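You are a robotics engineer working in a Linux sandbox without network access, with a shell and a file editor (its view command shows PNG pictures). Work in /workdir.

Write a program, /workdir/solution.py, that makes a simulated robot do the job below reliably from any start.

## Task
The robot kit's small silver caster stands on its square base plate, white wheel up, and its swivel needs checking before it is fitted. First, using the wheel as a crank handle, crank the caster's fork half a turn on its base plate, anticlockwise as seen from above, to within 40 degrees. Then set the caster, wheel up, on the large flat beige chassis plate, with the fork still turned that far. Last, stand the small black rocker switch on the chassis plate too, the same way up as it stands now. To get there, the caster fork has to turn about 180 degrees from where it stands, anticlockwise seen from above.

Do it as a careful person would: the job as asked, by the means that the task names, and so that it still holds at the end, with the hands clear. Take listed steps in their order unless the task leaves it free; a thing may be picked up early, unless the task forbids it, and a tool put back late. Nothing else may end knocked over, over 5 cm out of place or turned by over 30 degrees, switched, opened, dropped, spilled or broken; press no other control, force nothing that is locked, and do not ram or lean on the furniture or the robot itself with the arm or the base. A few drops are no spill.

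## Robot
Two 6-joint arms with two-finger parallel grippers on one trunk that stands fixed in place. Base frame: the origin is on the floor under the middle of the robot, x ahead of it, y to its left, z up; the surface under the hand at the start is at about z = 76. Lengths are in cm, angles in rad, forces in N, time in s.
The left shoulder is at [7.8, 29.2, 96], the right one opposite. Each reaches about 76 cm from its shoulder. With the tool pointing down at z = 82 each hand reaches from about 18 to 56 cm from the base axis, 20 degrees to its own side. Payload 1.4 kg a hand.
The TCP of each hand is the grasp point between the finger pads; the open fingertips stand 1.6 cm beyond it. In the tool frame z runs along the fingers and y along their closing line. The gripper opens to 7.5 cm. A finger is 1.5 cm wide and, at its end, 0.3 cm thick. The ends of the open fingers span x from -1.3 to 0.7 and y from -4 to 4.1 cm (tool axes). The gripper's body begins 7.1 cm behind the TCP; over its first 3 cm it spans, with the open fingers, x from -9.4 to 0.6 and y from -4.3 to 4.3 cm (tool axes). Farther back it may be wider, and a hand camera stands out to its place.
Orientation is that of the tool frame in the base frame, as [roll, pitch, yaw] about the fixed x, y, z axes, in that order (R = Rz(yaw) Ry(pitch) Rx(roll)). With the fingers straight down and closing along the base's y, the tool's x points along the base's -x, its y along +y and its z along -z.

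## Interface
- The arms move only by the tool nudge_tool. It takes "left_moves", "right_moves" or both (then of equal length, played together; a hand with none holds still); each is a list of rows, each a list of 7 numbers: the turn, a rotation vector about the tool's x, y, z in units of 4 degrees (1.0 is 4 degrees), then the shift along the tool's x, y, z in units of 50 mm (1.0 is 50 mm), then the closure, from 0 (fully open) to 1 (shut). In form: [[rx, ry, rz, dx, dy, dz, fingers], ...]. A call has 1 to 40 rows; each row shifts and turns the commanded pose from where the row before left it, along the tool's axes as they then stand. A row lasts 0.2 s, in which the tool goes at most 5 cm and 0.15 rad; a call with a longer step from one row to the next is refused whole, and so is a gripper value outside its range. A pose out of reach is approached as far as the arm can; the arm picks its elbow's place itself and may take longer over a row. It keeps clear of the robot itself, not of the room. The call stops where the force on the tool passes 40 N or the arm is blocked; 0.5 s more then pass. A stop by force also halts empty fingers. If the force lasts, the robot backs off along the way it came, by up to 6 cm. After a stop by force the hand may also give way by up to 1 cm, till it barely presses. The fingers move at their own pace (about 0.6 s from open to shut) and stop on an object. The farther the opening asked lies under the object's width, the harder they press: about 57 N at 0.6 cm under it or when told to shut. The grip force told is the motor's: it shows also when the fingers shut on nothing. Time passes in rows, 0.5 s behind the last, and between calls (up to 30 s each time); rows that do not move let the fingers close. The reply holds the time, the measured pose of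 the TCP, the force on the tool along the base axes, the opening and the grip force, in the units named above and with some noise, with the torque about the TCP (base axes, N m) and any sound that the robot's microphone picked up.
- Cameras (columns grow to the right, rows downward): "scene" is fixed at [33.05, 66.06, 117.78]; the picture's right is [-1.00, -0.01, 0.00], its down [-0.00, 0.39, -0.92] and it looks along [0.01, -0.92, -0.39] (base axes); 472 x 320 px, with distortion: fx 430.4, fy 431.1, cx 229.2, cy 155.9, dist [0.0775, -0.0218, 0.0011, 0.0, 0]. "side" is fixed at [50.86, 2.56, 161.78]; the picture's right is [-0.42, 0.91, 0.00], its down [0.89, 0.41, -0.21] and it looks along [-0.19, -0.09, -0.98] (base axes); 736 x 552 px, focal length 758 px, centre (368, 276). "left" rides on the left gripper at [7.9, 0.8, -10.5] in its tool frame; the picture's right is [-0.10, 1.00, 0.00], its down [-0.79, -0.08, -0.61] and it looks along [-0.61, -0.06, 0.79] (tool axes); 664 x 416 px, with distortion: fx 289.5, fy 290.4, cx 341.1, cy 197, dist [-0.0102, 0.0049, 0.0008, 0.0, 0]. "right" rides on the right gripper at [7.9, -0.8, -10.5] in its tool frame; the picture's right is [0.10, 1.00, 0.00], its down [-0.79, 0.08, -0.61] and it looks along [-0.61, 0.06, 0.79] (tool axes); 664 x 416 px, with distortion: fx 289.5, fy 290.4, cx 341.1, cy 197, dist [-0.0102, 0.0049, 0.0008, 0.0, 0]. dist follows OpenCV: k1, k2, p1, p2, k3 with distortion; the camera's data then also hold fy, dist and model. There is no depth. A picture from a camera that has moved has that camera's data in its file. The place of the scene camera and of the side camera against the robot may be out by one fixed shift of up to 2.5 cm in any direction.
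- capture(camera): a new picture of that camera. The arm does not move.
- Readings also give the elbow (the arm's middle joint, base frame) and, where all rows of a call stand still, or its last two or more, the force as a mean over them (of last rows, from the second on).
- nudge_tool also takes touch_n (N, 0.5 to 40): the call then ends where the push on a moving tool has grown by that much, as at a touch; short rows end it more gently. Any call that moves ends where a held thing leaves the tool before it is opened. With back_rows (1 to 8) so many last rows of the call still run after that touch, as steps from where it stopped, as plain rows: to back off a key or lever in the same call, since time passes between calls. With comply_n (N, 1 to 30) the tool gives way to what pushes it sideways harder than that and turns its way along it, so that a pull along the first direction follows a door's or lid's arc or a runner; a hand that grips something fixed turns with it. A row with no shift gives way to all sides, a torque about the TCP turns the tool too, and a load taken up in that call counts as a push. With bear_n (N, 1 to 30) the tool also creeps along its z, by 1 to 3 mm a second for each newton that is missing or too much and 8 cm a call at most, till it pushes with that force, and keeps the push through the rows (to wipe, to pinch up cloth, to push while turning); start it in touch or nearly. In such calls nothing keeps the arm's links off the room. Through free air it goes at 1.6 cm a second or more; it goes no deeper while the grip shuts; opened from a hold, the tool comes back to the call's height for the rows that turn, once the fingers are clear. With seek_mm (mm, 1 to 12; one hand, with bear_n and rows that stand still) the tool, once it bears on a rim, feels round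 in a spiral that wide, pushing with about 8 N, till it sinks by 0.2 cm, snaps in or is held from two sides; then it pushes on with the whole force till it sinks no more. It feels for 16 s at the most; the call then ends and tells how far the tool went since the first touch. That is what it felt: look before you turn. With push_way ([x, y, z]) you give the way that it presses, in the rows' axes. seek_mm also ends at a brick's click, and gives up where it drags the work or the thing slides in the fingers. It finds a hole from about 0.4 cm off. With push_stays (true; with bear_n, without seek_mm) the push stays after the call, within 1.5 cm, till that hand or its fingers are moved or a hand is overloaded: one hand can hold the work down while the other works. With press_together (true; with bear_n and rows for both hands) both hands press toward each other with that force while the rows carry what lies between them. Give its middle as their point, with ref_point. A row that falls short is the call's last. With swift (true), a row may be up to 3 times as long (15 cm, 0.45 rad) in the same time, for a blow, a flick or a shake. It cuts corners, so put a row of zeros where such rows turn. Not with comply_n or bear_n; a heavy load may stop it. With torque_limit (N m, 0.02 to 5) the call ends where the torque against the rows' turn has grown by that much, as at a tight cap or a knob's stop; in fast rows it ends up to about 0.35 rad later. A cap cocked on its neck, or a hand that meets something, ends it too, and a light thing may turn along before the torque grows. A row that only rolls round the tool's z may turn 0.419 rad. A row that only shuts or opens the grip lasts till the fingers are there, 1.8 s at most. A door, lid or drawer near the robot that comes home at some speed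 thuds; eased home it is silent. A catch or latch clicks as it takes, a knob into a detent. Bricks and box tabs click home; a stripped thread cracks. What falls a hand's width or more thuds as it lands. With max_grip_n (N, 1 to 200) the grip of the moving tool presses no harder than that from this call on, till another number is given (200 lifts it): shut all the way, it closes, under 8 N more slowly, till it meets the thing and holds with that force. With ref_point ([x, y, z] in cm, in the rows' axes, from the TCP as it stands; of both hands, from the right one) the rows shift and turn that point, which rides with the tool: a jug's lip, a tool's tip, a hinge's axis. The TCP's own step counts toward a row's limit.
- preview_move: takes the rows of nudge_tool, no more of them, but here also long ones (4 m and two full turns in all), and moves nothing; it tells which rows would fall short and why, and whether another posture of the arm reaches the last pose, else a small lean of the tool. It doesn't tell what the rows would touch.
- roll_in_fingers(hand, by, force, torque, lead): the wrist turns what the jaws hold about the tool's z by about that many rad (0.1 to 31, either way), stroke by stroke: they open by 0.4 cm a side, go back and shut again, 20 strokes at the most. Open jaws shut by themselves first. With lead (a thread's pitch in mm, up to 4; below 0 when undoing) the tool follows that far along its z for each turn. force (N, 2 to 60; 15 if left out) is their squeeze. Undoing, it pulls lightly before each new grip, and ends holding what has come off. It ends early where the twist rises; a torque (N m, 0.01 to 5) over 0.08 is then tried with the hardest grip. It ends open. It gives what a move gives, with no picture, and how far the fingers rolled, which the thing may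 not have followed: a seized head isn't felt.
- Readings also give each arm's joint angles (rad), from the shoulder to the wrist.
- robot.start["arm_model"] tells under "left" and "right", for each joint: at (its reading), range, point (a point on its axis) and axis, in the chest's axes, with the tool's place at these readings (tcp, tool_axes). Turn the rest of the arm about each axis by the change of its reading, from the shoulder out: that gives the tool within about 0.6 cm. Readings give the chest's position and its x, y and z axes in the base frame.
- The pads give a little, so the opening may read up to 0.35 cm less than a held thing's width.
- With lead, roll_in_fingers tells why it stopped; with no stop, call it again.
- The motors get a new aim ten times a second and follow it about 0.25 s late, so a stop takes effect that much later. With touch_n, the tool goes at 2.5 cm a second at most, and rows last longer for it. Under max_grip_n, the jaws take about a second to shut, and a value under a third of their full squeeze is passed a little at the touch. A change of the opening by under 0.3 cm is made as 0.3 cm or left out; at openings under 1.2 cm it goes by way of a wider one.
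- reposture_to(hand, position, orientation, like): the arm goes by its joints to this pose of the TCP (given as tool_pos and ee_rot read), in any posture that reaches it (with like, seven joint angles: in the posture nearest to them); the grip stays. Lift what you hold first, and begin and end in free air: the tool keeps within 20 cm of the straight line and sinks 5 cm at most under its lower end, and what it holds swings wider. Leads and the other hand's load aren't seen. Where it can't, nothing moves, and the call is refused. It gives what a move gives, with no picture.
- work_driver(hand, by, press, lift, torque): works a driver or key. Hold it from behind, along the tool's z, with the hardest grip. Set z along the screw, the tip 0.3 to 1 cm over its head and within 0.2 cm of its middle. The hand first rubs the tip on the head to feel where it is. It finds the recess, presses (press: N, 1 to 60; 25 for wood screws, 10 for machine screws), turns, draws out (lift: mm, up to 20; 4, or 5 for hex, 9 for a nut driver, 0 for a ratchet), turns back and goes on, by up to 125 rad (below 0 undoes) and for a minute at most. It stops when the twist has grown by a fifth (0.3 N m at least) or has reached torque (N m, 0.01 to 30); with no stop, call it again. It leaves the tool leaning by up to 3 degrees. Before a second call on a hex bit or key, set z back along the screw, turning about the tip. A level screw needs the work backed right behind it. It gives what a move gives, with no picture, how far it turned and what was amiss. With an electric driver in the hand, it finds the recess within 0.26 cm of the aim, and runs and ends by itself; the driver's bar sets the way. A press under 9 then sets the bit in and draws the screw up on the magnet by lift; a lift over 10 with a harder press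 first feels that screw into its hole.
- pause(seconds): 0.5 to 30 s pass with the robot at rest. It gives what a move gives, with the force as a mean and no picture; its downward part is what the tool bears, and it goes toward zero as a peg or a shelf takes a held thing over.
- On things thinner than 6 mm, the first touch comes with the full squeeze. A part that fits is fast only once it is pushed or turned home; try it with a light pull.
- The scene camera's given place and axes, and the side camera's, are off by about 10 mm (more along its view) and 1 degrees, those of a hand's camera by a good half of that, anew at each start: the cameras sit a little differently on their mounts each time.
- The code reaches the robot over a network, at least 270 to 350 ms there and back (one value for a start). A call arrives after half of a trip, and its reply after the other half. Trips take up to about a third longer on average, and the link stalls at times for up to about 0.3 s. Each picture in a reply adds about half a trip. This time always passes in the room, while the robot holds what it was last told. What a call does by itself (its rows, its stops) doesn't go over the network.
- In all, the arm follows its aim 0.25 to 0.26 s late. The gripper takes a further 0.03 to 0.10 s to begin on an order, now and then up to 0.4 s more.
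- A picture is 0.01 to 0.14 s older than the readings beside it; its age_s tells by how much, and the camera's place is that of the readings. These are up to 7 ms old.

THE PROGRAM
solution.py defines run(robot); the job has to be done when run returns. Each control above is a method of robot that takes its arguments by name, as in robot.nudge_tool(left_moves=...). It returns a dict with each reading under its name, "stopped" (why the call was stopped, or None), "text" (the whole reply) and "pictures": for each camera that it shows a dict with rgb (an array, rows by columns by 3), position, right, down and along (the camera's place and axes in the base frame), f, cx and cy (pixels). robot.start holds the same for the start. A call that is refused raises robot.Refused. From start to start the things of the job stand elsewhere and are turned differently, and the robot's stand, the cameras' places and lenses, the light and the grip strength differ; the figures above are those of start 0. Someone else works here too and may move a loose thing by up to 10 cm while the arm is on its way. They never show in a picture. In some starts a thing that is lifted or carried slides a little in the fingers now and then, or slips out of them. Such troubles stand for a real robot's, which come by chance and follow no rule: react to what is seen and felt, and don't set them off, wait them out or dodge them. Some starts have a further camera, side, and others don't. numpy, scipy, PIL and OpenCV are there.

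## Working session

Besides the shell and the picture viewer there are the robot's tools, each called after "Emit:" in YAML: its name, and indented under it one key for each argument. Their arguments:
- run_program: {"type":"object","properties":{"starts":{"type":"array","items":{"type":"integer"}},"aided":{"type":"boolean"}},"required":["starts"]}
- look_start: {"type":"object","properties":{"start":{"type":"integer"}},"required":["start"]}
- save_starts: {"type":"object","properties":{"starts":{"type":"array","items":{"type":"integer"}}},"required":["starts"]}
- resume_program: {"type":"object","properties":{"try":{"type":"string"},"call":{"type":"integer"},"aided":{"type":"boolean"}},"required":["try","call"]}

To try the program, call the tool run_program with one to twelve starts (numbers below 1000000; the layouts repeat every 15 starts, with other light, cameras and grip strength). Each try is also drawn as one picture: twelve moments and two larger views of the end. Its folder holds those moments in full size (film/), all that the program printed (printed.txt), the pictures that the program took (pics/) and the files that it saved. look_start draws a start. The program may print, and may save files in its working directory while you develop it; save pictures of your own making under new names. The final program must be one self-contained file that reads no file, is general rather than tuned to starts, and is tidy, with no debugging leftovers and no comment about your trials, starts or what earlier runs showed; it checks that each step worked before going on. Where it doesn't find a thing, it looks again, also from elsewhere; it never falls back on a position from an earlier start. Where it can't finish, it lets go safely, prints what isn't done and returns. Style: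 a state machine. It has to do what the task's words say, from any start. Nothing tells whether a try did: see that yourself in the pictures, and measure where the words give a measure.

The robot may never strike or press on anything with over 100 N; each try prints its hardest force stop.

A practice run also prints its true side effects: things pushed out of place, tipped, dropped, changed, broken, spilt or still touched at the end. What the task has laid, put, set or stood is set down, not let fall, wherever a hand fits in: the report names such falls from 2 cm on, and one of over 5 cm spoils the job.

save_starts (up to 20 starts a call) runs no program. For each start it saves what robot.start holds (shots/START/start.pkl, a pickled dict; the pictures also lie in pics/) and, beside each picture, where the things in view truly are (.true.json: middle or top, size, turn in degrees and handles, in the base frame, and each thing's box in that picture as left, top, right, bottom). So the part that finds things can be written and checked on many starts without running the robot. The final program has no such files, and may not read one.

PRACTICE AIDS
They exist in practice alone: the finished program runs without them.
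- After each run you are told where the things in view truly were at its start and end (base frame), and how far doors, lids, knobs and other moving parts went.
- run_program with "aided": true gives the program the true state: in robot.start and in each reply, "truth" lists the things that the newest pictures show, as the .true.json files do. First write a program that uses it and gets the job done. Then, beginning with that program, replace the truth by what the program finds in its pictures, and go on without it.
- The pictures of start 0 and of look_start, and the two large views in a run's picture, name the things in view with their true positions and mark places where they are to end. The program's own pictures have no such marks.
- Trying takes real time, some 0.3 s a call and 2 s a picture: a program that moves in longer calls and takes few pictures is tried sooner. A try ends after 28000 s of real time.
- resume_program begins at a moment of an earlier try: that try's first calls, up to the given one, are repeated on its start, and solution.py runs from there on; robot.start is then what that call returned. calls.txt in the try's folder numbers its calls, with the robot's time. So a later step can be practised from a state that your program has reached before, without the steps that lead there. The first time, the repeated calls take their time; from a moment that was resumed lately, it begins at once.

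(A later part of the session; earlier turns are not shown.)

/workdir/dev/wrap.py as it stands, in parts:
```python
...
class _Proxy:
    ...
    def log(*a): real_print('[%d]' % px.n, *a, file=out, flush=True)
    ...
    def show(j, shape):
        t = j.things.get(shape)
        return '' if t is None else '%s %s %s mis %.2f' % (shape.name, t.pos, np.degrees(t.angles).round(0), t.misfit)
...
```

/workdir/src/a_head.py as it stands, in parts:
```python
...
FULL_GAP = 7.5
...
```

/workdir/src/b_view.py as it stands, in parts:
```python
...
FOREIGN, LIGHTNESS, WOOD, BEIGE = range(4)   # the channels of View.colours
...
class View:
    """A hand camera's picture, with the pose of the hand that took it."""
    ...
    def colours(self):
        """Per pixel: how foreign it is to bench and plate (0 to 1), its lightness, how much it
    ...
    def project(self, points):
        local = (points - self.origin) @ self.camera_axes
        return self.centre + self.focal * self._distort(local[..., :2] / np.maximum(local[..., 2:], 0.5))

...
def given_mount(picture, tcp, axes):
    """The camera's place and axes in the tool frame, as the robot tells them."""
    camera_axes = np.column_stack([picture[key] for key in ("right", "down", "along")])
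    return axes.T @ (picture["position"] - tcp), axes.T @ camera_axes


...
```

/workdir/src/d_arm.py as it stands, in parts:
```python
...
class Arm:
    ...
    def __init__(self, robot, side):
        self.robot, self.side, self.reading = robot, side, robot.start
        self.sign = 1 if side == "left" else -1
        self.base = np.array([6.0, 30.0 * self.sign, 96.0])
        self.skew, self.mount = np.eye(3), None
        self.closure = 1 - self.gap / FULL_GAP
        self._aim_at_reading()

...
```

```bash
cd /workdir; cat src/e_job.py; cat dev/wrap.py dev/build.sh
```

```text
# ---------------------------------------------------------------- planning

class Grip(namedtuple("Grip", "turn point depth width max_lean cost")):
    """A way to hold a thing: the hand's yaw against the thing's bearing, the point of the thing
    that comes between the pads, how far beyond the TCP it lies, and the thing's width there."""

    def pose(self, pos, bearing, lean):
        reach, height = self.point
        spot = pos + np.stack([reach * np.cos(bearing), reach * np.sin(bearing), height + 0 * bearing], -1)
        return Pose(spot, wrap(bearing + self.turn), lean).raised(self.depth * np.cos(lean))

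    def leans(self):
        """The leans that this grip allows, each with its cost."""
        return [(np.radians(lean), self.cost + 4 * (lean / self.max_lean) ** 2) for lean in range(0, self.max_lean + 1, 5)]


WHEEL_CENTRE = (Caster.TRAIL, Caster.AXLE_HEIGHT)
# The crank grip pinches the wheel's tread. The wheel spins freely, so the caster is carried by
# the fork's cheeks; the fork swings into line with fingers that come in a little askew.
TREAD_GRIPS = [Grip(turn, WHEEL_CENTRE, 1.35, 2.4, 20, 0.0) for turn in (-np.pi / 2, np.pi / 2)]
CARRY_GRIPS = {
    Caster: [Grip(turn + askew, WHEEL_CENTRE, 1.3, 1.9, 50, 8 * abs(askew))
             for turn in (0, np.pi) for askew in (0, -0.25, 0.25, -0.5, 0.5)],
    Switch: [Grip(turn, (0, 1.4), 0.8, 1.05, 35, 0.0) for turn in (0, np.pi)]
            + [Grip(turn, (0, 1.4), 0.8, 1.55, 35, 0.7) for turn in (-np.pi / 2, np.pi / 2)]}
# Places on the plate's centre line, with their costs; the switch's are clear of the holes.
PLATE_SPOTS = {Caster: {-4.3: 0.1, -2.0: 0.0, 3.0: 2.5, 5.5: 2.7}, Switch: {5.8: 0.0, 2.6: 0.1, -5.2: 1.5}}
CARRY_TURNS = np.radians(np.arange(-180, 180, 15))
HOVER, POISE = 4.8, 2.4          # heights over a grip from which the hand looks
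CARRY_CLEARANCE = 2.0
APART = 6.5                      # room that the hand needs between the caster and the switch
RELAY_COST = 2.5
MAX_STROKE, TURN_TOLERANCE = np.radians(65), np.radians(12)

Carry = namedtuple("Carry", "cost arm grip lean turn spot along_plate")
Stroke = namedtuple("Stroke", "cost arm grip lean angle")


def pick_strain(arm, pose, slack=0.0):
    return np.maximum(arm.strain(pose, slack), 0.5 * arm.strain(pose.raised(HOVER), slack + 0.5))


def distance_to_line(point, start, ends):
    """From a point to the straight ways from one start to some ends, seen from above."""
    ways, offset = (ends - start)[..., :2], (point - start)[:2]
    share = np.clip(ways @ offset / (np.sum(ways ** 2, -1) + 1e-9), 0, 1)
    return np.linalg.norm(ways * share[..., None] - offset, axis=-1)


def plan_stroke(arms, pos, bearing, remaining):
    """The best next stroke of the crank, or None."""
    angle = remaining / np.ceil(abs(remaining) / MAX_STROKE)
    strokes = []
    for arm, grip in product(arms, TREAD_GRIPS):
        for lean, cost in grip.leans():
            start = grip.pose(pos, bearing, lean)
            strain = max(pick_strain(arm, start.turned(share * angle, pos)) for share in (0, 0.5, 1))
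            approach = 0.01 * np.linalg.norm(arm.pos - pos) + 0.05 * abs(start.yaw - arm.pose.yaw)
            strokes.append(Stroke(cost + strain + approach, arm, grip, lean, angle))
    best = min(strokes, key=lambda stroke: stroke.cost)
    return best if np.isfinite(best.cost) else None


def can_crank(arms, pos, bearing, remaining):
    """Whether the arms reach all the strokes that are still to come."""
    while abs(remaining) > 1e-3:
        stroke = plan_stroke(arms, pos, bearing, remaining)
        if stroke is None:
            return False
        bearing, remaining = bearing + stroke.angle, remaining - stroke.angle
    return True


def onward_costs(arms, shape, spots, bearings, goals, goal_costs):
    """For a thing at each spot and bearing, about what it costs to carry it on to the best goal."""
    best = np.full((len(spots), len(bearings)), np.inf)
    for arm, grip in product(arms, CARRY_GRIPS[shape]):
        for lean, cost in grip.leans():
            drop = np.min(pick_strain(arm, grip.pose(goals[:, None], CARRY_TURNS, lean)) + goal_costs[:, None])
            best = np.minimum(best, cost + drop + pick_strain(arm, grip.pose(spots[:, None], bearings, lean), -0.7))
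    return best


def plan_carry(arms, shape, thing, spots, spot_costs):
    """The cheapest way to take a thing to one of the spots, as (cost, arm, grip, lean, turn, index).
    spot_costs has a row for each spot and a column for each of CARRY_TURNS."""
    bearing, best = thing.angles[0], (np.inf,)
    base_costs = spot_costs + 0.2 * np.abs(CARRY_TURNS) + 0.02 * np.linalg.norm(spots - thing.pos, axis=-1)[:, None]
    for arm, grip in product(arms, CARRY_GRIPS[shape]):
        for lean, cost in grip.leans():
            pick = grip.pose(thing.pos, bearing, lean)
            cost = cost + pick_strain(arm, pick)
            if cost + base_costs.min() >= best[0]:
                continue
            drops = grip.pose(spots[:, None], bearing + CARRY_TURNS, lean)._replace(yaw=pick.yaw + CARRY_TURNS)
            costs = cost + base_costs + pick_strain(arm, drops)
            for share in (0.25, 0.5, 0.75):
                costs += 0.1 * arm.strain(pick.towards(drops, share).raised(CARRY_CLEARANCE), 0.5)
            spot, turn = np.unravel_index(costs.argmin(), costs.shape)
            if costs[spot, turn] < best[0]:
                best = (costs[spot, turn], arm, grip, lean, CARRY_TURNS[turn], spot)
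    return best if np.isfinite(best[0]) else None


# ---------------------------------------------------------------- the job

class Swivel:
    """Counts how far the fork has turned on its base. The base looks the same after half a turn,
    so each sighting is read as the turn that lies nearest to the one expected."""

    def __init__(self, first):
        self.first, self.zero = first, None
        self.turned, self.expected, self.doubtful = 0.0, 0.0, None

    def update(self, sighting):
        angle = sighting.angles[0] - sighting.angles[1]
        if self.zero is None:
            moved = np.linalg.norm(sighting.pos - self.first.pos) > 3.5
            drift = wrap(angle - self.first.angles[0] + self.first.angles[1], np.pi / 2)
            self.zero = angle - moved * drift
        turned = self.expected + wrap(angle - self.zero - self.expected, np.pi)
        confirmed = self.doubtful is not None and abs(turned - self.doubtful) < 0.35
        if abs(turned - self.expected) < 0.9 or confirmed:
            self.turned, self.expected, self.doubtful = turned, turned, None
        else:
            self.doubtful = turned

    @property
    def remaining(self):
        return np.pi - self.turned

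    @property
    def measured(self):
        return self.zero is not None and self.doubtful is None and self.expected == self.turned


class State(Enum):
    SURVEY = auto()
    CRANK = auto()
    MAKE_ROOM = auto()
    CARRY_CASTER = auto()
    CARRY_SWITCH = auto()
    CHECK = auto()
    DONE = auto()
    FAILED = auto()


class Job:
    MAX_STEPS, MAX_SETBACKS = 50, 16
    SURVEY_POINTS = ((33, 20), (43, 16), (42, 2), (33, 0))
    SURVEY_OFFSETS = ((0, 0, 0), (-3, -6, 1), (1, 7, -1), (-6, 2, -2))
    SURE, NEAR_SURE = 0.16, 0.2   # the largest misfits of a sighting from afar and from nearby

    def __init__(self, robot):
        self.arms = [Arm(robot, side) for side in ("left", "right")]
        self.things, self.plate, self.room, self.swivel = {}, None, None, None
        self.holding = None
        self.surveys, self.cranked, self.checked = 0, False, False

    def run(self):
        steps = {State.SURVEY: self.survey,
                 State.CRANK: self.crank,
                 State.MAKE_ROOM: self.make_room,
                 State.CARRY_CASTER: lambda: self.carry_to_plate(Caster),
                 State.CARRY_SWITCH: lambda: self.carry_to_plate(Switch),
                 State.CHECK: self.check}
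        state, setbacks = State.SURVEY, 0
        for _ in range(self.MAX_STEPS):
            print(state.name)
            try:
                steps[state]()
                state = self.next_state()
            except Setback as setback:
                print(f"  setback: {setback}")
                setbacks += 1
                self.get_clear()
                state = State.SURVEY if setback.lost or state is State.SURVEY else self.next_state()
            if setbacks > self.MAX_SETBACKS:
                state = State.FAILED
            if state in (State.DONE, State.FAILED):
                break
        self.finish(state)

    def next_state(self):
        caster = self.things[Caster]
        if not self.fork_turned():
            crowded = np.linalg.norm(caster.pos - self.things[Switch].pos) < APART
            fine = can_crank(self.arms, caster.pos, caster.angles[0], self.swivel.remaining)
            return State.CRANK if fine and not crowded else State.MAKE_ROOM
        if not self.on_plate(Caster):
            return State.CARRY_CASTER
        if not self.on_plate(Switch):
            return State.CARRY_SWITCH
        return State.DONE if self.checked else State.CHECK

    def fork_turned(self):
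        """Once cranked to the half turn, the fork may be off by some more without a new stroke."""
        off = abs(self.swivel.remaining)
        self.cranked = off < (2.2 if self.cranked else 1) * TURN_TOLERANCE
        return self.cranked

    def plate_margin(self, pos):
        """How far inside the plate's outline a place is; negative outside."""
        local = (pos[:2] - self.plate.xy) @ turn_z(self.plate.yaw)[:2, :2]
        return cv2.pointPolygonTest(PLATE_OUTLINE.astype(np.float32), tuple(local), True)

    def on_plate(self, shape):
        return self.plate_margin(self.things[shape].pos) > shape.radius - 0.2

    def level_at(self, pos):
        return PLATE_Z if self.plate and self.plate_margin(pos) > 0 else BENCH_Z

    def plate_spot(self, along):
        return np.append(self.plate.xy + along * heading(self.plate.yaw), PLATE_Z)

    def other_thing(self, shape):
        return (Switch, self.things[Switch]) if shape is Caster else (Caster, self.things[Caster])

    def use(self, arm):
        """Take the other arm out of the way."""
        for other in self.arms:
            if other is not arm:
                other.park()

    # -- looking

    def survey(self):
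        """Picture the bench with both hands, from other places each time, and find everything."""
        offset = np.array(self.SURVEY_OFFSETS[self.surveys % len(self.SURVEY_OFFSETS)])
        self.surveys += 1
        views = []
        for arm in self.arms:
            self.use(arm)
            arm.fingers(4.5 if arm.mount is None else 0.5)
            shots = []
            for point in self.SURVEY_POINTS:
                arm.travel(Pose((np.append(point, 93.0) + offset) * (1, arm.sign, 1), 0.0, 0.2))
                shots.append(arm.capture())
            if arm.mount is None:
                arm.calibrate(shots)
            views += map(arm.view, shots)
        self.plate = find_plate(views)
        if self.plate is None:
            raise Setback("the chassis plate is not in sight", lost=True)
        in_reach = np.min([np.linalg.norm(MAP_XY - arm.base[:2], axis=-1) for arm in self.arms], axis=0) < 69
        missing = []
        for shape in (Caster, Switch):
            sighting = find_thing(views, shape, BENCH_Z, in_reach, tries=8)
            if sighting is None or sighting.misfit > self.SURE:
                missing.append(shape.name)
            else:
                self.things[shape] = sighting
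        if self.swivel is None and Caster in self.things:
            self.swivel = Swivel(self.things[Caster])
        if missing:
            raise Setback(f"no upright {' or '.join(missing)} is in sight", lost=True)
        self.map_room(views)

    def map_room(self, views):
        """Map how far each place is from the bench's edge and from all but the two loose parts."""
        colours, seen = top_view(views, BENCH_Z)
        bare = (cv2.GaussianBlur(colours[..., WOOD], (0, 0), 0.5 / MAP_STEP) > 0.55) & (seen > 0.2)
        for shape, thing in self.things.items():
            bare |= np.linalg.norm(MAP_XY - thing.pos[:2] - (shape.height / 2, 0), axis=-1) < shape.radius + shape.height / 2 + 0.5
        self.room = MAP_STEP * cv2.distanceTransform(np.pad(bare, 1).astype(np.uint8), cv2.DIST_L2, 5)[1:-1, 1:-1]

    def look(self, arm, shape):
        """Find a thing again from nearby; gives the view and how far the thing is from where it was."""
        view, before = arm.view(), self.things[shape]
        level = self.level_at(before.pos)
        sighting = fit_shape(view, shape, np.append(before.pos[:2], level))
        if sighting.misfit > 0.1:
            around = np.linalg.norm(MAP_XY - before.pos[:2], axis=-1) < 13
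            sighting = min(sighting, find_thing([view], shape, level, around, tries=3) or sighting,
                           key=lambda found: found.misfit)
        shift = np.linalg.norm(sighting.pos - before.pos)
        if sighting.misfit > (self.NEAR_SURE if shift < 3 else 0.12):
            raise Setback(f"the {shape.name} does not stand where it was", lost=True)
        if shape is Switch:
            sighting = sighting._replace(angles=before.angles + wrap(sighting.angles - before.angles, np.pi))
        elif sighting.misfit < 0.15:
            self.swivel.update(sighting)
        self.things[shape] = sighting
        return view, shift

    def inspect(self, arm, shape):
        """Look at a thing that the hand is over, and at the plate if the thing is on it."""
        view, _ = self.look(arm, shape)
        for _ in range(2):
            if shape is Caster and not self.swivel.measured:
                arm.steer(arm.pose.raised(1.5), 0.8, stride=3.0)
                view, _ = self.look(arm, shape)
        if self.plate_margin(self.things[shape].pos) > -2:
            self.plate = find_plate([view], self.plate) or self.plate

    # -- handling

    def grasp(self, arm, shape, grip, lean):
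        """Come down on a thing, looking and correcting on the way, and close the fingers on it."""
        def target():
            thing = self.things[shape]
            pose = grip.pose(thing.pos, thing.angles[0], lean)
            if not np.isfinite(pick_strain(arm, pose, slack=0.9)):
                raise Setback(f"the {shape.name} needs another grip")
            return pose

        self.use(arm)
        self.checked = False
        arm.fingers(grip.width + 2.2)
        if np.linalg.norm(arm.pos - target().raised(HOVER).pos) > 3 or abs(arm.pose.yaw - target().yaw) > 0.4:
            arm.travel(target().raised(HOVER))
        for rise, tolerance, leeway in ((HOVER, 0.7, 1.5), (POISE, 0.25, 0.5)):
            for _ in range(3):
                arm.steer(target().raised(rise), tolerance, stride=2.0)
                _, shift = self.look(arm, shape)
                if shift > (3.5 if rise == HOVER else 1.5) or abs(arm.pose.yaw - target().yaw) > 0.6:
                    raise Setback(f"the {shape.name} has been moved")
                if shift < leeway and abs(arm.pose.yaw - target().yaw) < 0.2:
                    break
        arm.steer(target(), 0.17, stride=1.0)
        self.holding = arm
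        arm.fingers(0, max_grip_n=20)
        arm.follow([], rest=2)
        if abs(arm.gap - grip.width) > 0.3:
            raise Setback(f"the fingers closed to {arm.gap:.2f} cm on the {shape.name}")

    def let_go(self, arm):
        arm.relax()
        arm.fingers(min(arm.gap + 2.6, FULL_GAP))
        self.holding = None
        arm.steer(arm.pose.raised(POISE), 0.8, stride=1.2)
        arm.steer(arm.pose.raised(HOVER - POISE), 1.0, stride=3.0)

    def crank(self):
        """One stroke of the crank. Bearing on the wheel keeps the base from turning along."""
        caster = self.things[Caster]
        stroke = plan_stroke(self.arms, caster.pos, caster.angles[0], self.swivel.remaining)
        arm = stroke.arm
        self.grasp(arm, Caster, stroke.grip, stroke.lean)
        caster = self.things[Caster]
        angle = np.clip(self.swivel.remaining, -abs(stroke.angle) - 0.05, abs(stroke.angle) + 0.05)
        arm.press()
        self.swivel.expected += 0.7 * angle
        self.things[Caster] = caster._replace(angles=caster.angles + (angle, 0))
        arm.follow([arm.pose.turned(share * angle, caster.pos) for share in np.linspace(0, 1, 15)[1:]], rest=2)
        self.let_go(arm)
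        self.inspect(arm, Caster)
        print(f"  the fork has turned {np.degrees(self.swivel.turned):.0f} degrees")

    def bench_spots(self, shape):
        """Bare places on the bench with room for a thing and the hand, and their costs."""
        xy, room = MAP_XY[::8, ::8].reshape(-1, 2), self.room[::8, ::8].ravel()
        apart = np.linalg.norm(xy - self.other_thing(shape)[1].pos[:2], axis=-1)
        reach = np.min([np.linalg.norm(xy - arm.base[:2], axis=-1) for arm in self.arms], axis=0)
        fit = (room > shape.radius + 1.8) & (apart > APART + 1.5) & (reach < 56) & (np.abs(xy[:, 1]) < 28)
        costs = ramp(room, shape.radius + 3.3, shape.radius + 1.8)
        return np.insert(xy[fit], 2, BENCH_Z, axis=1), costs[fit], reach[fit]

    def make_room(self):
        """Set the caster where the hand has the reach and the room to crank it."""
        spots, costs, reach = self.bench_spots(Caster)
        costs = costs + 2 * ramp(reach, 42, 48) + 0.03 * np.linalg.norm(spots[:, :2] - self.plate.xy, axis=-1)
        costs[reach > 48] = np.inf
        self.carry(Caster, spots, np.tile(costs[:, None], len(CARRY_TURNS)), [])

    def carry_to_plate(self, shape):
        """Carry a thing to the plate, or to a place from where the other hand can take it there."""
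        alongs, goal_costs = map(np.array, zip(*PLATE_SPOTS[shape].items()))
        goals = np.array([self.plate_spot(along) for along in alongs])
        goal_costs[np.linalg.norm(goals - self.other_thing(shape)[1].pos, axis=-1) < APART - 0.5] = np.inf
        spots, costs, _ = self.bench_spots(shape)
        onward = onward_costs(self.arms, shape, spots, self.things[shape].angles[0] + CARRY_TURNS, goals, goal_costs)
        all_costs = np.vstack([np.tile(goal_costs[:, None], len(CARRY_TURNS)), RELAY_COST + costs[:, None] + onward])
        self.carry(shape, np.vstack([goals, spots]), all_costs, alongs)

    def carry(self, shape, spots, spot_costs, alongs):
        """Take a thing to the best of the spots; the first of them lie along the plate."""
        other_shape, other = self.other_thing(shape)
        passing = distance_to_line(other.pos, self.things[shape].pos, spots) < APART - 1.5
        plan = plan_carry(self.arms, shape, self.things[shape], spots, spot_costs + passing[:, None]) if len(spots) else None
        if plan is None:
            raise Setback(f"no hand can take the {shape.name} further", lost=True)
        _, arm, grip, lean, turn, index = plan
        self.grasp(arm, shape, grip, lean)
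        thing, pick = self.things[shape], arm.pose
        origin = np.append(thing.pos[:2], self.level_at(thing.pos))
        clearance = max(CARRY_CLEARANCE, passing[index] * (other_shape.height + 1.3))

        def hold_over(spot, turn):
            """Bring the thing over a spot; gives the hand's pose when it is set down there."""
            drop = pick.turned(turn, thing.pos)
            drop = drop._replace(pos=drop.pos + spot - thing.pos)
            if not np.isfinite(arm.strain(drop, slack=0.9)):
                return None
            arm.steer(drop._replace(pos=drop.pos + (0, 0, clearance)), 0.35, stride=2.0)
            return drop

        arm.steer(pick._replace(pos=pick.pos + (0, 0, clearance)), 0.6, stride=1.0)
        spot = spots[index]
        drop = hold_over(spot, turn)
        for _ in range(3 * (index < len(alongs))):
            plate = drop and find_plate([arm.view()], self.plate)
            if plate is None or (shape is Switch and np.linalg.norm(plate.xy - self.plate.xy) > 3):
                drop = None
                break
            self.plate, before = plate, spot
            spot = self.plate_spot(alongs[index])
            if np.linalg.norm(spot - before) < 0.5:
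                break
            drop = hold_over(spot, turn)
        returned = drop is None
        if returned:
            spot, turn = origin, 0.0
            drop = hold_over(spot, turn) or pick
        if abs(arm.gap - grip.width) > 0.6:
            raise Setback(f"the {shape.name} has slipped out", lost=True)
        if not arm.lower(drop.pos[2]):
            raise Setback(f"the {shape.name} does not come to rest", lost=True)
        self.things[shape] = thing._replace(pos=spot + (arm.pos - drop.pos) * (1, 1, 0), angles=thing.angles + turn)
        self.let_go(arm)
        self.inspect(arm, shape)
        if returned:
            raise Setback("the plate is not where it was", lost=True)

    def check(self):
        """Look at both things on the plate once more."""
        for shape in (Switch, Caster):
            pos = self.things[shape].pos
            poses = [(arm, Pose(pos + (0, 0, 8), yaw, lean).raised(1.0))
                     for arm in self.arms for yaw in np.radians((0, -30, 30, -60, 60)) for lean in np.radians((0, 15, 30, 40))]
            arm, pose = min(poses, key=lambda option: option[0].strain(option[1]) + 3 * option[1].lean
                            + 0.1 * abs(option[1].yaw) + 0.02 * np.linalg.norm(option[0].pos - pos))
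            self.use(arm)
            arm.travel(pose)
            self.inspect(arm, shape)
        self.checked = True

    # -- troubles and the end

    def get_clear(self):
        """Set down whatever is held, open the fingers and rise."""
        for _ in range(3):
            try:
                arm = self.holding
                if arm is not None:
                    if arm.gap > 0.5:
                        arm.lower(BENCH_Z + 3.4)
                    self.let_go(arm)
                for arm in self.arms:
                    if arm.pos[2] < BENCH_Z + 6.5:
                        arm.lead = np.zeros(3)
                        arm.follow([arm.pose._replace(pos=arm.pos).raised(BENCH_Z + 8.5 - arm.pos[2])], speed=1.0)
                return
            except Setback as setback:
                print(f"  while getting clear: {setback}")

    def finish(self, state):
        for arm in self.arms:
            try:
                arm.park()
            except Setback as setback:
                print(f"  while parking: {setback}")
        if state is State.DONE:
            print(f"Done: the fork is turned by {np.degrees(self.swivel.turned):.0f} degrees; both parts stand on the plate.")
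            return
        known = self.plate is not None
        undone = {"cranking the fork half a turn": self.swivel is None or not self.fork_turned(),
                  "setting the caster on the plate": not (known and Caster in self.things and self.on_plate(Caster)),
                  "standing the switch on the plate": not (known and Switch in self.things and self.on_plate(Switch))}
        print("Not done:", ", ".join(step for step, open_ in undone.items() if open_) or "the last check")


def run(robot):
    Job(robot).run()


# ---- dev wrapper
import pickle, sys, time, builtins, traceback
np.set_printoptions(precision=2, suppress=True, linewidth=200)
_real_run = run
class _Proxy:
    def __init__(s, robot): s.r = robot; s.start = robot.start; s.Refused = robot.Refused; s.T = {}; s.n = 0; s.note(robot.start); s.calls = open('moves.txt', 'w')
    def note(s, r):
        for t in r.get('truth', []): s.T[t['name']] = t
    def capture(s, camera):
        r = s.r.capture(camera=camera); s.note(r); s.n += 1; return r
    def nudge_tool(s, **k):
        r = s.r.nudge_tool(**k); s.note(r); s.n += 1; side = 'left' if 'left_moves' in k else 'right'; a = [a for a in _JOB[0].arms if a.side == side][0]
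        f = sys._getframe(2); who = f.f_code.co_name + '<' + f.f_back.f_code.co_name
        e = np.degrees(Rotation.from_matrix(Rotation.from_euler('xyz', r[side + '_ee_rot']).as_matrix() @ a.aim_axes.T).as_rotvec())
        print(s.n, '%.0f' % r['time'], side[0], who, 'pos', np.array(r[side + '_tool_pos']), 'err', np.array(r[side + '_tool_pos']) - a.pose.pos, 'lead', a.lead, 'rot', e.round(1), 'F', np.array(r.get(side + '_mean force', r[side + '_wrist_force'])), 'gap', r[side + '_finger_gap'], s.brief(), r['stopped'] or '', r.get('sound', '') or '', file=s.calls, flush=True)
        return r
    def brief(s):
        o = ''
        for n in ('caster', 'rocker switch'):
            if n in s.T: t = s.T[n]; o += ' %s%s y%.0f t%.0f' % (n[0], t['centre'], t['yaw'], t.get('tilt', 0))
        if 'caster fork' in s.T: o += ' f%.0f' % s.T['caster fork']['now']
        return o
_JOB = []; _LOG = []
def run(robot):
    px = _Proxy(robot); out = open('log.txt', 'w'); real_print = builtins.print; shown = []
    def log(*a): real_print('[%d]' % px.n, *a, file=out, flush=True)
    def pr(*a, **k):
        if 'file' in k: return real_print(*a, **k)
        log(*a); t = ' '.join(map(str, a)).strip(); shown.append(t if 'setback' in t or 'while' in t or 'one:' in t else t.replace('the fork has turned ', '').replace(' degrees', ''))
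    globals()['print'] = pr
    view0, look0, grasp0, survey0, fp0 = Arm.view, Job.look, Job.grasp, Job.survey, find_plate
    cap0 = Arm.capture
    def cap(self):
        s = cap0(self); _LOG.append(dict(n=px.n, cam=self.side, shot=s, who=sys._getframe(2).f_code.co_name, truth={k: px.T[k] for k in ('caster', 'caster fork', 'caster wheel', 'chassis plate', 'rocker switch', 'rocker') if k in px.T})); return s
    def show(j, shape):
        t = j.things.get(shape)
        return '' if t is None else '%s %s %s mis %.2f' % (shape.name, t.pos, np.degrees(t.angles).round(0), t.misfit)
    def look(self, arm, shape):
        try: return look0(self, arm, shape)
        finally: log('   look', len(_LOG) - 1, arm.side[0], 'z%.1f' % arm.pos[2], show(self, shape), 'swivel %.0f' % np.degrees(self.swivel.turned) if shape is Caster else '', '| true', px.brief())
    def grasp(self, arm, shape, grip, lean):
        log('   grasp', arm.side, shape.name, 'turn %.0f lean %.0f width' % (np.degrees(grip.turn), np.degrees(lean)), grip.width); shown.append('(%s%.0f)' % (arm.side[0], np.degrees(lean)))
        grasp0(self, arm, shape, grip, lean); log('   gripped', arm.pos, arm.gap, '| true', px.brief())
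    def survey(self):
        try: survey0(self)
        finally: log('   survey', show(self, Caster), show(self, Switch), self.plate and (self.plate.xy, round(np.degrees(self.plate.yaw))), [np.round(x, 2).tolist() for x in FIND_LOG[-2:]], 'skew', *[np.degrees(Rotation.from_matrix(a.skew).as_rotvec()).round(1) for a in self.arms])
    def fp(views, expected=None):
        p = fp0(views, expected); t = px.T.get('chassis plate'); log('   plate', len(_LOG) - 1, p and (p.xy, round(np.degrees(p.yaw))), np.array(PLATE_LOG[-1]), '| true', t and (t['centre'][:2], t['yaw'])); return p
    Arm.capture, Job.look, Job.grasp, Job.survey = cap, look, grasp, survey; globals()['find_plate'] = fp
    t0 = time.process_time()
    try:
        job = Job(px); _JOB.append(job); job.run()
    finally:
        real_print(' '.join(shown), 'cpu %.0f' % (time.process_time() - t0))
        pickle.dump(dict(log=_LOG, cal={a.side: (a.skew, a.mount) for a in _JOB[0].arms}), open('log.pkl', 'wb'))
cd /workdir
if [ "$1" = dev ]; then cat src/[a-e]_*.py dev/wrap.py > solution.py; else cat src/[a-e]_*.py | grep -v '_LOG' > solution.py; fi
python -c "import ast;ast.parse(open('solution.py').read())" && python -m pyflakes solution.py 2>/dev/null; wc -l solution.py
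```

```bash
cd /workdir; python - <<'E'
import re
p='src/d_arm.py'; s=open(p).read()
s=s.replace("self.closure = 1 - self.gap / FULL_GAP\n        self._aim","self.closure = max(1 - self.gap / FULL_GAP, 0.0)\n        self._aim")
open(p,'w').write(s)
E
sh dev/build.sh dev
```

```text
1154 solution.py
```

Emit:
run_program:
  starts: [45]
  aided: true

```text
start 45: the program ran to its end; ended at 527 s after 316 calls; force stops 0; side effects: none; picture: runs/010_start45/film.png
truly, at the start (base frame, cm): caster fork middle [41.4, 8.0, 76.7], turned to -0.0 degrees (shut 0.0, open 360.0); caster middle [41.3, 8.1, 76.1], turned -110.0 degrees; chassis plate middle [45.4, -6.9, 76.1], turned -71.0 degrees; rocker switch middle [49.5, 9.6, 76.7], turned 26.0 degrees; caster wheel middle [42.5, 7.2, 78.0], turned to 0.0 degrees (shut 0.0, open 360.0); rocker middle [49.5, 9.6, 77.5], turned to 11.0 degrees (shut 11.0, open -11.0); sprung contact middle [65.0, 16.2, 78.9], slid to 0.0 (shut 0.0, open 0.3); test key middle [65.6, 10.6, 78.3], slid to -0.0 (shut 0.0, open 0.3); battery clip middle [64.0, 31.2, 76.3], turned -95.0 degrees; battery lead middle [63.6, 34.8, 76.2]; cell tester middle [67.5, 13.2, 77.6], turned -90.0 degrees; ribbon end middle [67.7, 27.2, 76.3], turned to -0.0 degrees (shut 0.0, open 75.0); ribbon end middle [67.8, 28.7, 76.3], turned to -0.0 degrees (shut 0.0, open 75.0); barrel plug middle [66.4, 37.5, 76.4], turned -89.0 degrees; ribbon span middle [70.6, 27.8, 76.4], turned to -0.8 degrees (shut 0.0, open 75.0); cross screwdriver middle [70.0, 4.5, 77.5], turned -4.0 degrees
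truly, at the end (base frame, cm): caster fork middle [44.0, -3.0, 77.0], turned to 182.5 degrees (shut 0.0, open 360.0); caster middle [44.0, -3.1, 76.4], turned -153.0 degrees; chassis plate middle [45.4, -6.9, 76.1], turned -71.0 degrees; rocker switch middle [47.3, -12.2, 77.0], turned -21.0 degrees; pliers middle [46.8, -51.8, 76.8], turned -20.0 degrees; sponge middle [41.0, -66.0, 77.6]; rocker middle [47.3, -12.2, 77.8], turned to 11.0 degrees (shut 11.0, open -11.0); battery lead middle [63.6, 34.8, 76.2]; battery clip middle [64.0, 31.2, 76.3], turned -95.0 degrees; 9 volt battery middle [65.7, 42.3, 76.8], turned -90.0 degrees; AA battery middle [65.3, 46.2, 76.7], turned 0.0 degrees; AA battery middle [65.3, 47.6, 76.7], turned 0.0 degrees; AA battery middle [65.3, 49.1, 76.7], turned 0.0 degrees; kitchen scale tare button middle [50.4, -70.5, 77.9], slid to -0.0 (shut 0.0, open 0.2); solder reel middle [67.2, -37.6, 77.3], turned -90.0 degrees; AA battery middle [65.3, 50.5, 76.7], turned 0.0 degrees
truly, parts that move: caster fork turns from 0 (shut) to 360 (open) degrees: -0 at the start, -11.6 to 182.5 on the way, 182.5 at the end; caster wheel turns from 0 (shut) to 360 (open) degrees: 0 at the start, -126.5 to 3.8 on the way, -126.5 at the end; rocker turns from 11 (shut) to -11 (open) degrees: 11 at the start, 11 to 11 on the way, 11 at the end; sprung contact slides from 0 (shut) to 3 (open) mm: 0 at the start, 0 to 0 on the way, 0 at the end; test key slides from 0 (shut) to 3 (open) mm: -0 at the start, -0 to -0 on the way, -0 at the end; ribbon end turns from 0 (shut) to 75 (open) degrees: -0 at the start, -0 to -0 on the way, -0 at the end; ribbon end turns from 0 (shut) to 75 (open) degrees: -0 at the start, -0 to -0 on the way, -0 at the end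; ribbon span turns from 0 (shut) to 75 (open) degrees: -0.8 at the start, -0.8 to -0.7 on the way, -0.8 at the end
SURVEY CRANK (l0) setback: the caster does not stand where it was SURVEY CRANK (l0) 56 CRANK (l0) 115 CRANK (l0) 147 CRANK (l0) 180 CARRY_CASTER (l15) CARRY_SWITCH (l10) CARRY_SWITCH (r10) setback: the switch does not stand where it was SURVEY CHECK Done: the fork is turned by 182 degrees; both parts stand on the plate. cpu 27
```

```bash
cd /workdir
cat runs/010_start45/log.txt
```

```text
[0] SURVEY
[20]    plate 7 (array([45.25, -7.  ]), 289) [0.74 1.  ] | true ([45.4, -6.9], -71.0)
[20]    survey caster [41.56  7.66 76.04] [324.  70.] mis 0.04 switch [49.87  9.12 75.71] [26.] mis 0.05 (array([45.25, -7.  ]), 289) [[0.03999999910593033], [0.05000000074505806]] skew [ 0.4 -0.8  0.4] [ 1.4 -1.2  0.4]
[20] CRANK
[20]    grasp left caster turn -90 lean 0 width 2.4
[25]    look 8 l z84.2 caster [41.26  8.54 76.2 ] [324.  70.] mis 0.04 swivel 0 | true  c[41.3, 8.1, 76.1] y-110 t0 r[49.5, 9.6, 76.7] y26 t0 f-0
[28]    look 9 l z81.9 caster [41.26  8.54 76.2 ] [324.  70.] mis 0.04 swivel 0 | true  c[45.8, 16.8, 76.1] y-166 t0 r[49.5, 9.6, 76.7] y26 t0 f-12
[28]   setback: the caster does not stand where it was
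[29] SURVEY
[48]    plate 17 (array([45.25, -6.5 ]), 289) [0.7 1. ] | true ([45.4, -6.9], -71.0)
[48]    survey caster [45.37 17.25 75.77] [260.  16.] mis 0.05 switch [48.91 10.1  75.84] [14.] mis 0.05 (array([45.25, -6.5 ]), 289) [[0.05000000074505806], [0.05000000074505806]] skew [ 0.4 -0.8  0.4] [ 1.4 -1.2  0.4]
[48] CRANK
[48]    grasp left caster turn 90 lean 0 width 2.4
[53]    look 18 l z83.6 caster [45.5  16.81 75.91] [263.  15.] mis 0.04 swivel -5 | true  c[45.8, 16.8, 76.1] y-166 t0 r[49.5, 9.6, 76.7] y26 t0 f-12
[56]    look 19 l z81.8 caster [45.59 16.81 75.91] [261.  15.] mis 0.03 swivel -7 | true  c[45.8, 16.8, 76.1] y-166 t0 r[49.5, 9.6, 76.7] y26 t0 f-12
[61]    gripped [45.35 15.37 79.16] 2.41 | true  c[45.7, 16.8, 76.1] y-164 t0 r[49.5, 9.6, 76.7] y26 t0 f-8
[73]    look 20 l z83.1 caster [45.6  16.74 76.07] [326.  17.] mis 0.04 swivel 56 | true  c[45.7, 16.8, 76.1] y-164 t0 r[49.5, 9.6, 76.7] y26 t0 f53
[73]   the fork has turned 56 degrees
[73] CRANK
[73]    grasp left caster turn -90 lean 0 width 2.4
[77]    look 21 l z84.1 caster [45.61 17.12 76.06] [323.  18.] mis 0.04 swivel 52 | true  c[45.7, 16.8, 76.1] y-164 t0 r[49.5, 9.6, 76.7] y26 t0 f53
[80]    look 22 l z81.8 caster [45.76 17.2  76.03] [325.  19.] mis 0.04 swivel 53 | true  c[45.7, 16.8, 76.1] y-164 t0 r[49.5, 9.6, 76.7] y26 t0 f53
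[85]    gripped [46.98 16.45 79.21] 2.41 | true  c[45.5, 16.8, 76.1] y-164 t0 r[49.5, 9.6, 76.7] y26 t0 f55
[95]    look 23 l z83.7 caster [45.38 17.27 76.16] [26. 19.] mis 0.04 swivel 115 | true  c[45.6, 16.8, 76.1] y-164 t0 r[49.5, 9.6, 76.7] y26 t0 f119
[95]   the fork has turned 115 degrees
[95] CRANK
[95]    grasp left caster turn -90 lean 0 width 2.4
[98]    look 24 l z84.3 caster [45.31 17.14 76.16] [26. 18.] mis 0.04 swivel 115 | true  c[45.6, 16.8, 76.1] y-164 t0 r[49.5, 9.6, 76.7] y26 t0 f119
[102]    look 25 l z82.0 caster [45.41 17.02 75.97] [26. 19.] mis 0.04 swivel 114 | true  c[45.6, 16.8, 76.1] y-164 t0 r[49.5, 9.6, 76.7] y26 t0 f119
[107]    gripped [46.66 17.69 79.08] 2.41 | true  c[45.4, 16.8, 76.1] y-164 t0 r[49.5, 9.6, 76.7] y26 t0 f116
[118]    look 26 l z83.0 caster [45.24 17.1  76.15] [56. 17.] mis 0.04 swivel 147 | true  c[45.4, 16.8, 76.1] y-164 t0 r[49.5, 9.6, 76.7] y26 t0 f151
[118]   the fork has turned 147 degrees
[118] CRANK
[118]    grasp left caster turn -90 lean 0 width 2.4
[121]    look 27 l z84.2 caster [45.16 16.99 76.09] [56. 18.] mis 0.04 swivel 145 | true  c[45.4, 16.8, 76.1] y-164 t0 r[49.5, 9.6, 76.7] y26 t0 f151
[125]    look 28 l z82.0 caster [45.2  16.96 76.16] [58. 17.] mis 0.03 swivel 148 | true  c[45.4, 16.8, 76.1] y-164 t0 r[49.5, 9.6, 76.7] y26 t0 f151
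[133]    gripped [46.   18.28 79.66] 2.38 | true  c[45.4, 16.7, 76.1] y-164 t0 r[49.5, 9.6, 76.7] y26 t0 f149
[146]    look 29 l z83.0 caster [45.16 16.84 76.06] [89. 15.] mis 0.04 swivel 180 | true  c[45.4, 16.7, 76.1] y-164 t0 r[49.5, 9.6, 76.7] y26 t0 f182
[146]   the fork has turned 180 degrees
[146] CARRY_CASTER
[146]    grasp left caster turn 180 lean 15 width 1.9
[150]    look 30 l z84.3 caster [45.09 16.74 75.8 ] [87. 17.] mis 0.03 swivel 177 | true  c[45.4, 16.7, 76.1] y-164 t0 r[49.5, 9.6, 76.7] y26 t0 f182
[153]    look 31 l z81.3 caster [45.24 16.85 75.88] [87. 15.] mis 0.03 swivel 179 | true  c[45.4, 16.7, 76.1] y-164 t0 r[49.5, 9.6, 76.7] y26 t0 f182
[159]    gripped [45.2  18.68 78.88] 1.86 | true  c[45.1, 16.6, 76.2] y-169 t1 r[49.5, 9.6, 76.7] y26 t0 f182
[174]    plate 32 (array([45.25, -6.5 ]), 289) [0.59 0.77] | true ([45.4, -6.9], -71.0)
[191]    look 33 l z84.0 caster [43.98 -2.47 76.35] [98. 25.] mis 0.10 swivel 180 | true  c[44.0, -3.1, 76.4] y-153 t0 r[49.5, 9.6, 76.7] y26 t0 f182
[191]    plate 33 (array([45.5 , -6.25]), 291) [0.67 0.84] | true ([45.4, -6.9], -71.0)
[191] CARRY_SWITCH
[191]    grasp left switch turn 0 lean 10 width 1.05
[195]    look 34 l z82.8 switch [49.44  9.85 75.77] [22.] mis 0.04  | true  c[44.0, -3.1, 76.4] y-153 t0 r[49.5, 9.6, 76.7] y26 t0 f182
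[198]    look 35 l z80.3 switch [49.77  9.94 75.52] [25.] mis 0.03  | true  c[44.0, -3.1, 76.4] y-153 t0 r[49.5, 9.6, 76.7] y26 t0 f182
[204]    gripped [49.74  9.83 77.8 ] 1.01 | true  c[44.0, -3.1, 76.4] y-153 t0 r[49.5, 9.5, 76.7] y23 t1 f182
[233]    look 36 l z82.6 switch [35.69  6.03 75.8 ] [-23.] mis 0.02  | true  c[44.0, -3.1, 76.4] y-153 t0 r[35.7, 5.8, 76.7] y-21 t0 f182
[233] CARRY_SWITCH
[233]    grasp right switch turn 0 lean 10 width 1.05
[238]    look 37 r z82.6 switch [36.46  5.2  75.86] [-23.] mis 0.02  | true  c[44.0, -3.1, 76.4] y-153 t0 r[35.7, 5.8, 76.7] y-21 t0 f182
[241]    look 38 r z80.5 switch [36.37  5.31 75.8 ] [-22.] mis 0.02  | true  c[44.0, -3.1, 76.4] y-153 t0 r[35.7, 5.8, 76.7] y-21 t0 f182
[246]    gripped [36.19  5.31 77.84] 0.99 | true  c[44.0, -3.1, 76.4] y-153 t0 r[35.7, 5.8, 76.7] y-21 t1 f182
[267]    plate 39 (array([45.5, -7. ]), 289) [0.49 0.62] | true ([45.4, -6.9], -71.0)
[270]    plate 40 (array([45.5, -7. ]), 289) [0.48 0.61] | true ([45.4, -6.9], -71.0)
[291]    look 41 r z82.8 switch [ 47.45 -12.46  76.3 ] [-22.] mis 0.02  | true  c[44.0, -3.1, 76.4] y-153 t0 r[47.3, -12.2, 77.0] y-21 t0 f182
[291]   setback: the switch does not stand where it was
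[291] SURVEY
[311]    plate 49 (array([45.25, -7.  ]), 289) [0.72 1.  ] | true ([45.4, -6.9], -71.0)
[311]    survey caster [44.21 -3.29 76.06] [98. 24.] mis 0.08 switch [ 47.14 -12.08  75.86] [159.] mis 0.10 (array([45.25, -7.  ]), 289) [[0.07999999821186066], [0.10000000149011612, 0.2800000011920929, 0.75, 1.059999942779541, 0.7300000190734863, 0.6899999976158142, 0.8899999856948853, 0.7300000190734863]] skew [ 0.4 -0.8  0.4] [ 1.4 -1.2  0.4]
[311] CHECK
[313]    look 50 r z85.3 switch [ 47.27 -12.35  76.17] [151.] mis 0.13  | true  c[44.0, -3.1, 76.4] y-153 t0 r[47.3, -12.2, 77.0] y-21 t0 f182
[313]    plate 50 (array([45.5, -7. ]), 289) [0.42 0.49] | true ([45.4, -6.9], -71.0)
[315]    look 51 r z85.6 caster [44.14 -3.28 76.17] [101.  26.] mis 0.04 swivel 182 | true  c[44.0, -3.1, 76.4] y-153 t0 r[47.3, -12.2, 77.0] y-21 t0 f182
[315]    plate 51 (array([45.5, -7. ]), 289) [0.53 0.67] | true ([45.4, -6.9], -71.0)
[316] Done: the fork is turned by 182 degrees; both parts stand on the plate.
```

View /workdir/runs/010_start45/film.png

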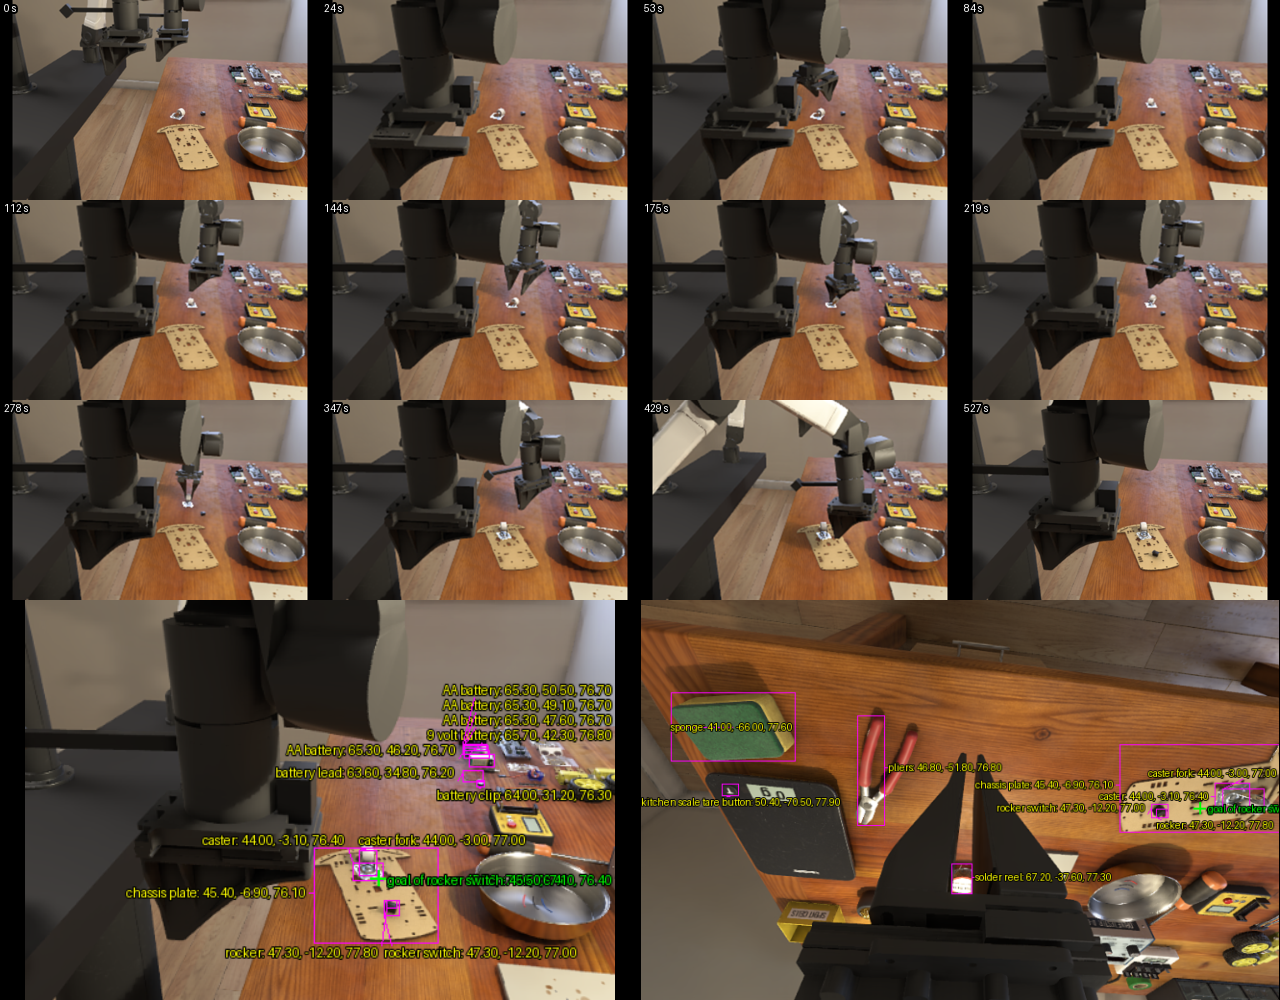

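```bash
cd /workdir; cat dev/ds.py; cat dev/t_col.py; cat > dev/rl.py <<'E'
# load new-format run logs
import pickle, sys, glob, numpy as np, cv2
exec(''.join(open(f).read() for f in sorted(glob.glob('/workdir/src/[a-e]_*.py'))))
np.set_printoptions(precision=2, suppress=True, linewidth=200)
def load(run):
    d = pickle.load(open(glob.glob('/workdir/runs/%s*/log.pkl' % run)[0], 'rb'))
    for e in d['log']:
        skew, mount = d['cal'][e['cam']]
        e['cal'] = (skew, mount)
    return d['log']
def view_of(e):
    p, tcp, ax, gap = e['shot']; skew, mount = e['cal']
    return View(p, tcp, skew @ ax, gap, mount or given_mount(p, tcp, ax))
def panel(v, pos, half=70, zoom=3):
    c = v.project(np.array(pos, float)).round().astype(int)
    def crop(im):
        im = cv2.copyMakeBorder(im, half*3, half*3, half*3, half*3, cv2.BORDER_CONSTANT)
        cc = np.clip(c, -half*2, [v.width+half*2, v.height+half*2])
        return cv2.resize(im[cc[1]+half*2:cc[1]+half*4, cc[0]+half*2:cc[0]+half*4], None, fx=zoom, fy=zoom, interpolation=cv2.INTER_CUBIC)
    a = crop(v.rgb[..., ::-1].copy())
    f = crop(np.dstack([v.colours[..., FOREIGN]*255*(0.4+0.6*v.clear)]*3).astype(np.uint8))
    return np.hstack([a, f])
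E
cat > dev/show.py <<'E'
# show.py run name ids...
exec(open('/workdir/dev/rl.py').read())
L = load(sys.argv[1]); name = {'c': 'caster', 's': 'rocker switch'}.get(sys.argv[2])
ims = []
for i in map(int, sys.argv[3:]):
    v = view_of(L[i])
    im = panel(v, L[i]['truth'][name]['centre'], 60, 2) if name else cv2.resize(v.rgb[..., ::-1], None, fx=0.75, fy=0.75)
    im = im.copy(); cv2.putText(im, str(i), (4, 16), 0, 0.6, (0, 255, 0), 2); ims.append(im)
while len(ims) % 2: ims.append(ims[0] * 0)
cv2.imwrite('/workdir/v/s.png', np.vstack([np.hstack(ims[i:i + 2]) for i in range(0, len(ims), 2)]))
E
python dev/show.py 010_start45 s 36 41 50 51 39 40
```

```text
# dataset helper: calibrated views from a log
import pickle,sys,glob
exec(''.join(open(f).read() for f in sorted(glob.glob('/workdir/src/[a-c]_*.py'))))
np.set_printoptions(precision=2,suppress=True,linewidth=200)
def rd(l):
    c=l['cam']; r=l['read']; return np.array(r[c+'_tool_pos']),Rotation.from_euler('xyz',r[c+'_ee_rot']).as_matrix(),r[c+'_finger_gap']
def load(run,verbose=False):
    L=pickle.load(open(run+'/log.pkl','rb'))
    for cam in('left','right'):
        ls=[l for l in L if l['cam']==cam]; 
        if not ls: continue
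        m=given_mount(ls[0]['pic'],*rd(ls[0])[:2])
        hv=[View(l['pic'],*rd(l),m) for l in ls if 4<rd(l)[2]<5]
        sh=mount_shift(hv); m=(m[0]+(sh if sh is not None else 0),m[1])
        sk=hand_skew([View(l['pic'],*rd(l),m) for l in ls if l['tag'].startswith('survey')])
        if verbose: print(run[-2:],cam,sh,None if sk is None else np.degrees(Rotation.from_matrix(sk).as_rotvec()))
        if sk is None: sk=np.eye(3)
        for l in ls:
            t,R,g=rd(l); l['view']=View(l['pic'],t,sk@R,g,m)
    return L
if __name__=='__main__':
    for r in sys.argv[1:]: load(r,True)
import sys; sys.path.insert(0,'dev')
from ds import *
import cal
D={l['id']:l for l in pickle.load(open('dev/D.pkl','rb'))}
rows=[]
for k in sys.argv[1:]:
    v=D[k]['view']; c=v.colours
    f=lambda x:cv2.cvtColor((np.where(v.clear,x,.3)*255).astype(np.uint8),cv2.COLOR_GRAY2BGR)
    wb=(np.dstack([c[...,3],c[...,3],c[...,2]*.7+c[...,3]*.3])*255*v.clear[...,None]).astype(np.uint8)
    rows.append(np.hstack([v.rgb[...,::-1],f(c[...,0]),wb])[:330])
cv2.imwrite('v/a.png',cv2.resize(np.vstack(rows),None,fx=.8,fy=.8,interpolation=cv2.INTER_AREA))
u,w=np.meshgrid(np.arange(-11.5,11.5,.025),np.arange(-8,8,.025)); q=cal.proj(cal.p,cal.world(cal.t,u*1.004+.3,w-.34)).astype(np.float32); im=cv2.remap(cal.p['rgb'],q[...,0],q[...,1],cv2.INTER_CUBIC)[...,::-1].copy()
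for k in range(-10,11,2): cv2.putText(im,str(k),(int(460+40*k)-5,12),0,.45,(0,255,0)); cv2.line(im,(460+40*k,15),(460+40*k,640),(0,200,0))
for k in range(-6,7,2): cv2.putText(im,str(k),(0,320+40*k),0,.45,(0,255,0)); cv2.line(im,(15,320+40*k),(920,320+40*k),(0,200,0))
cv2.imwrite('v/b.png',im)
```

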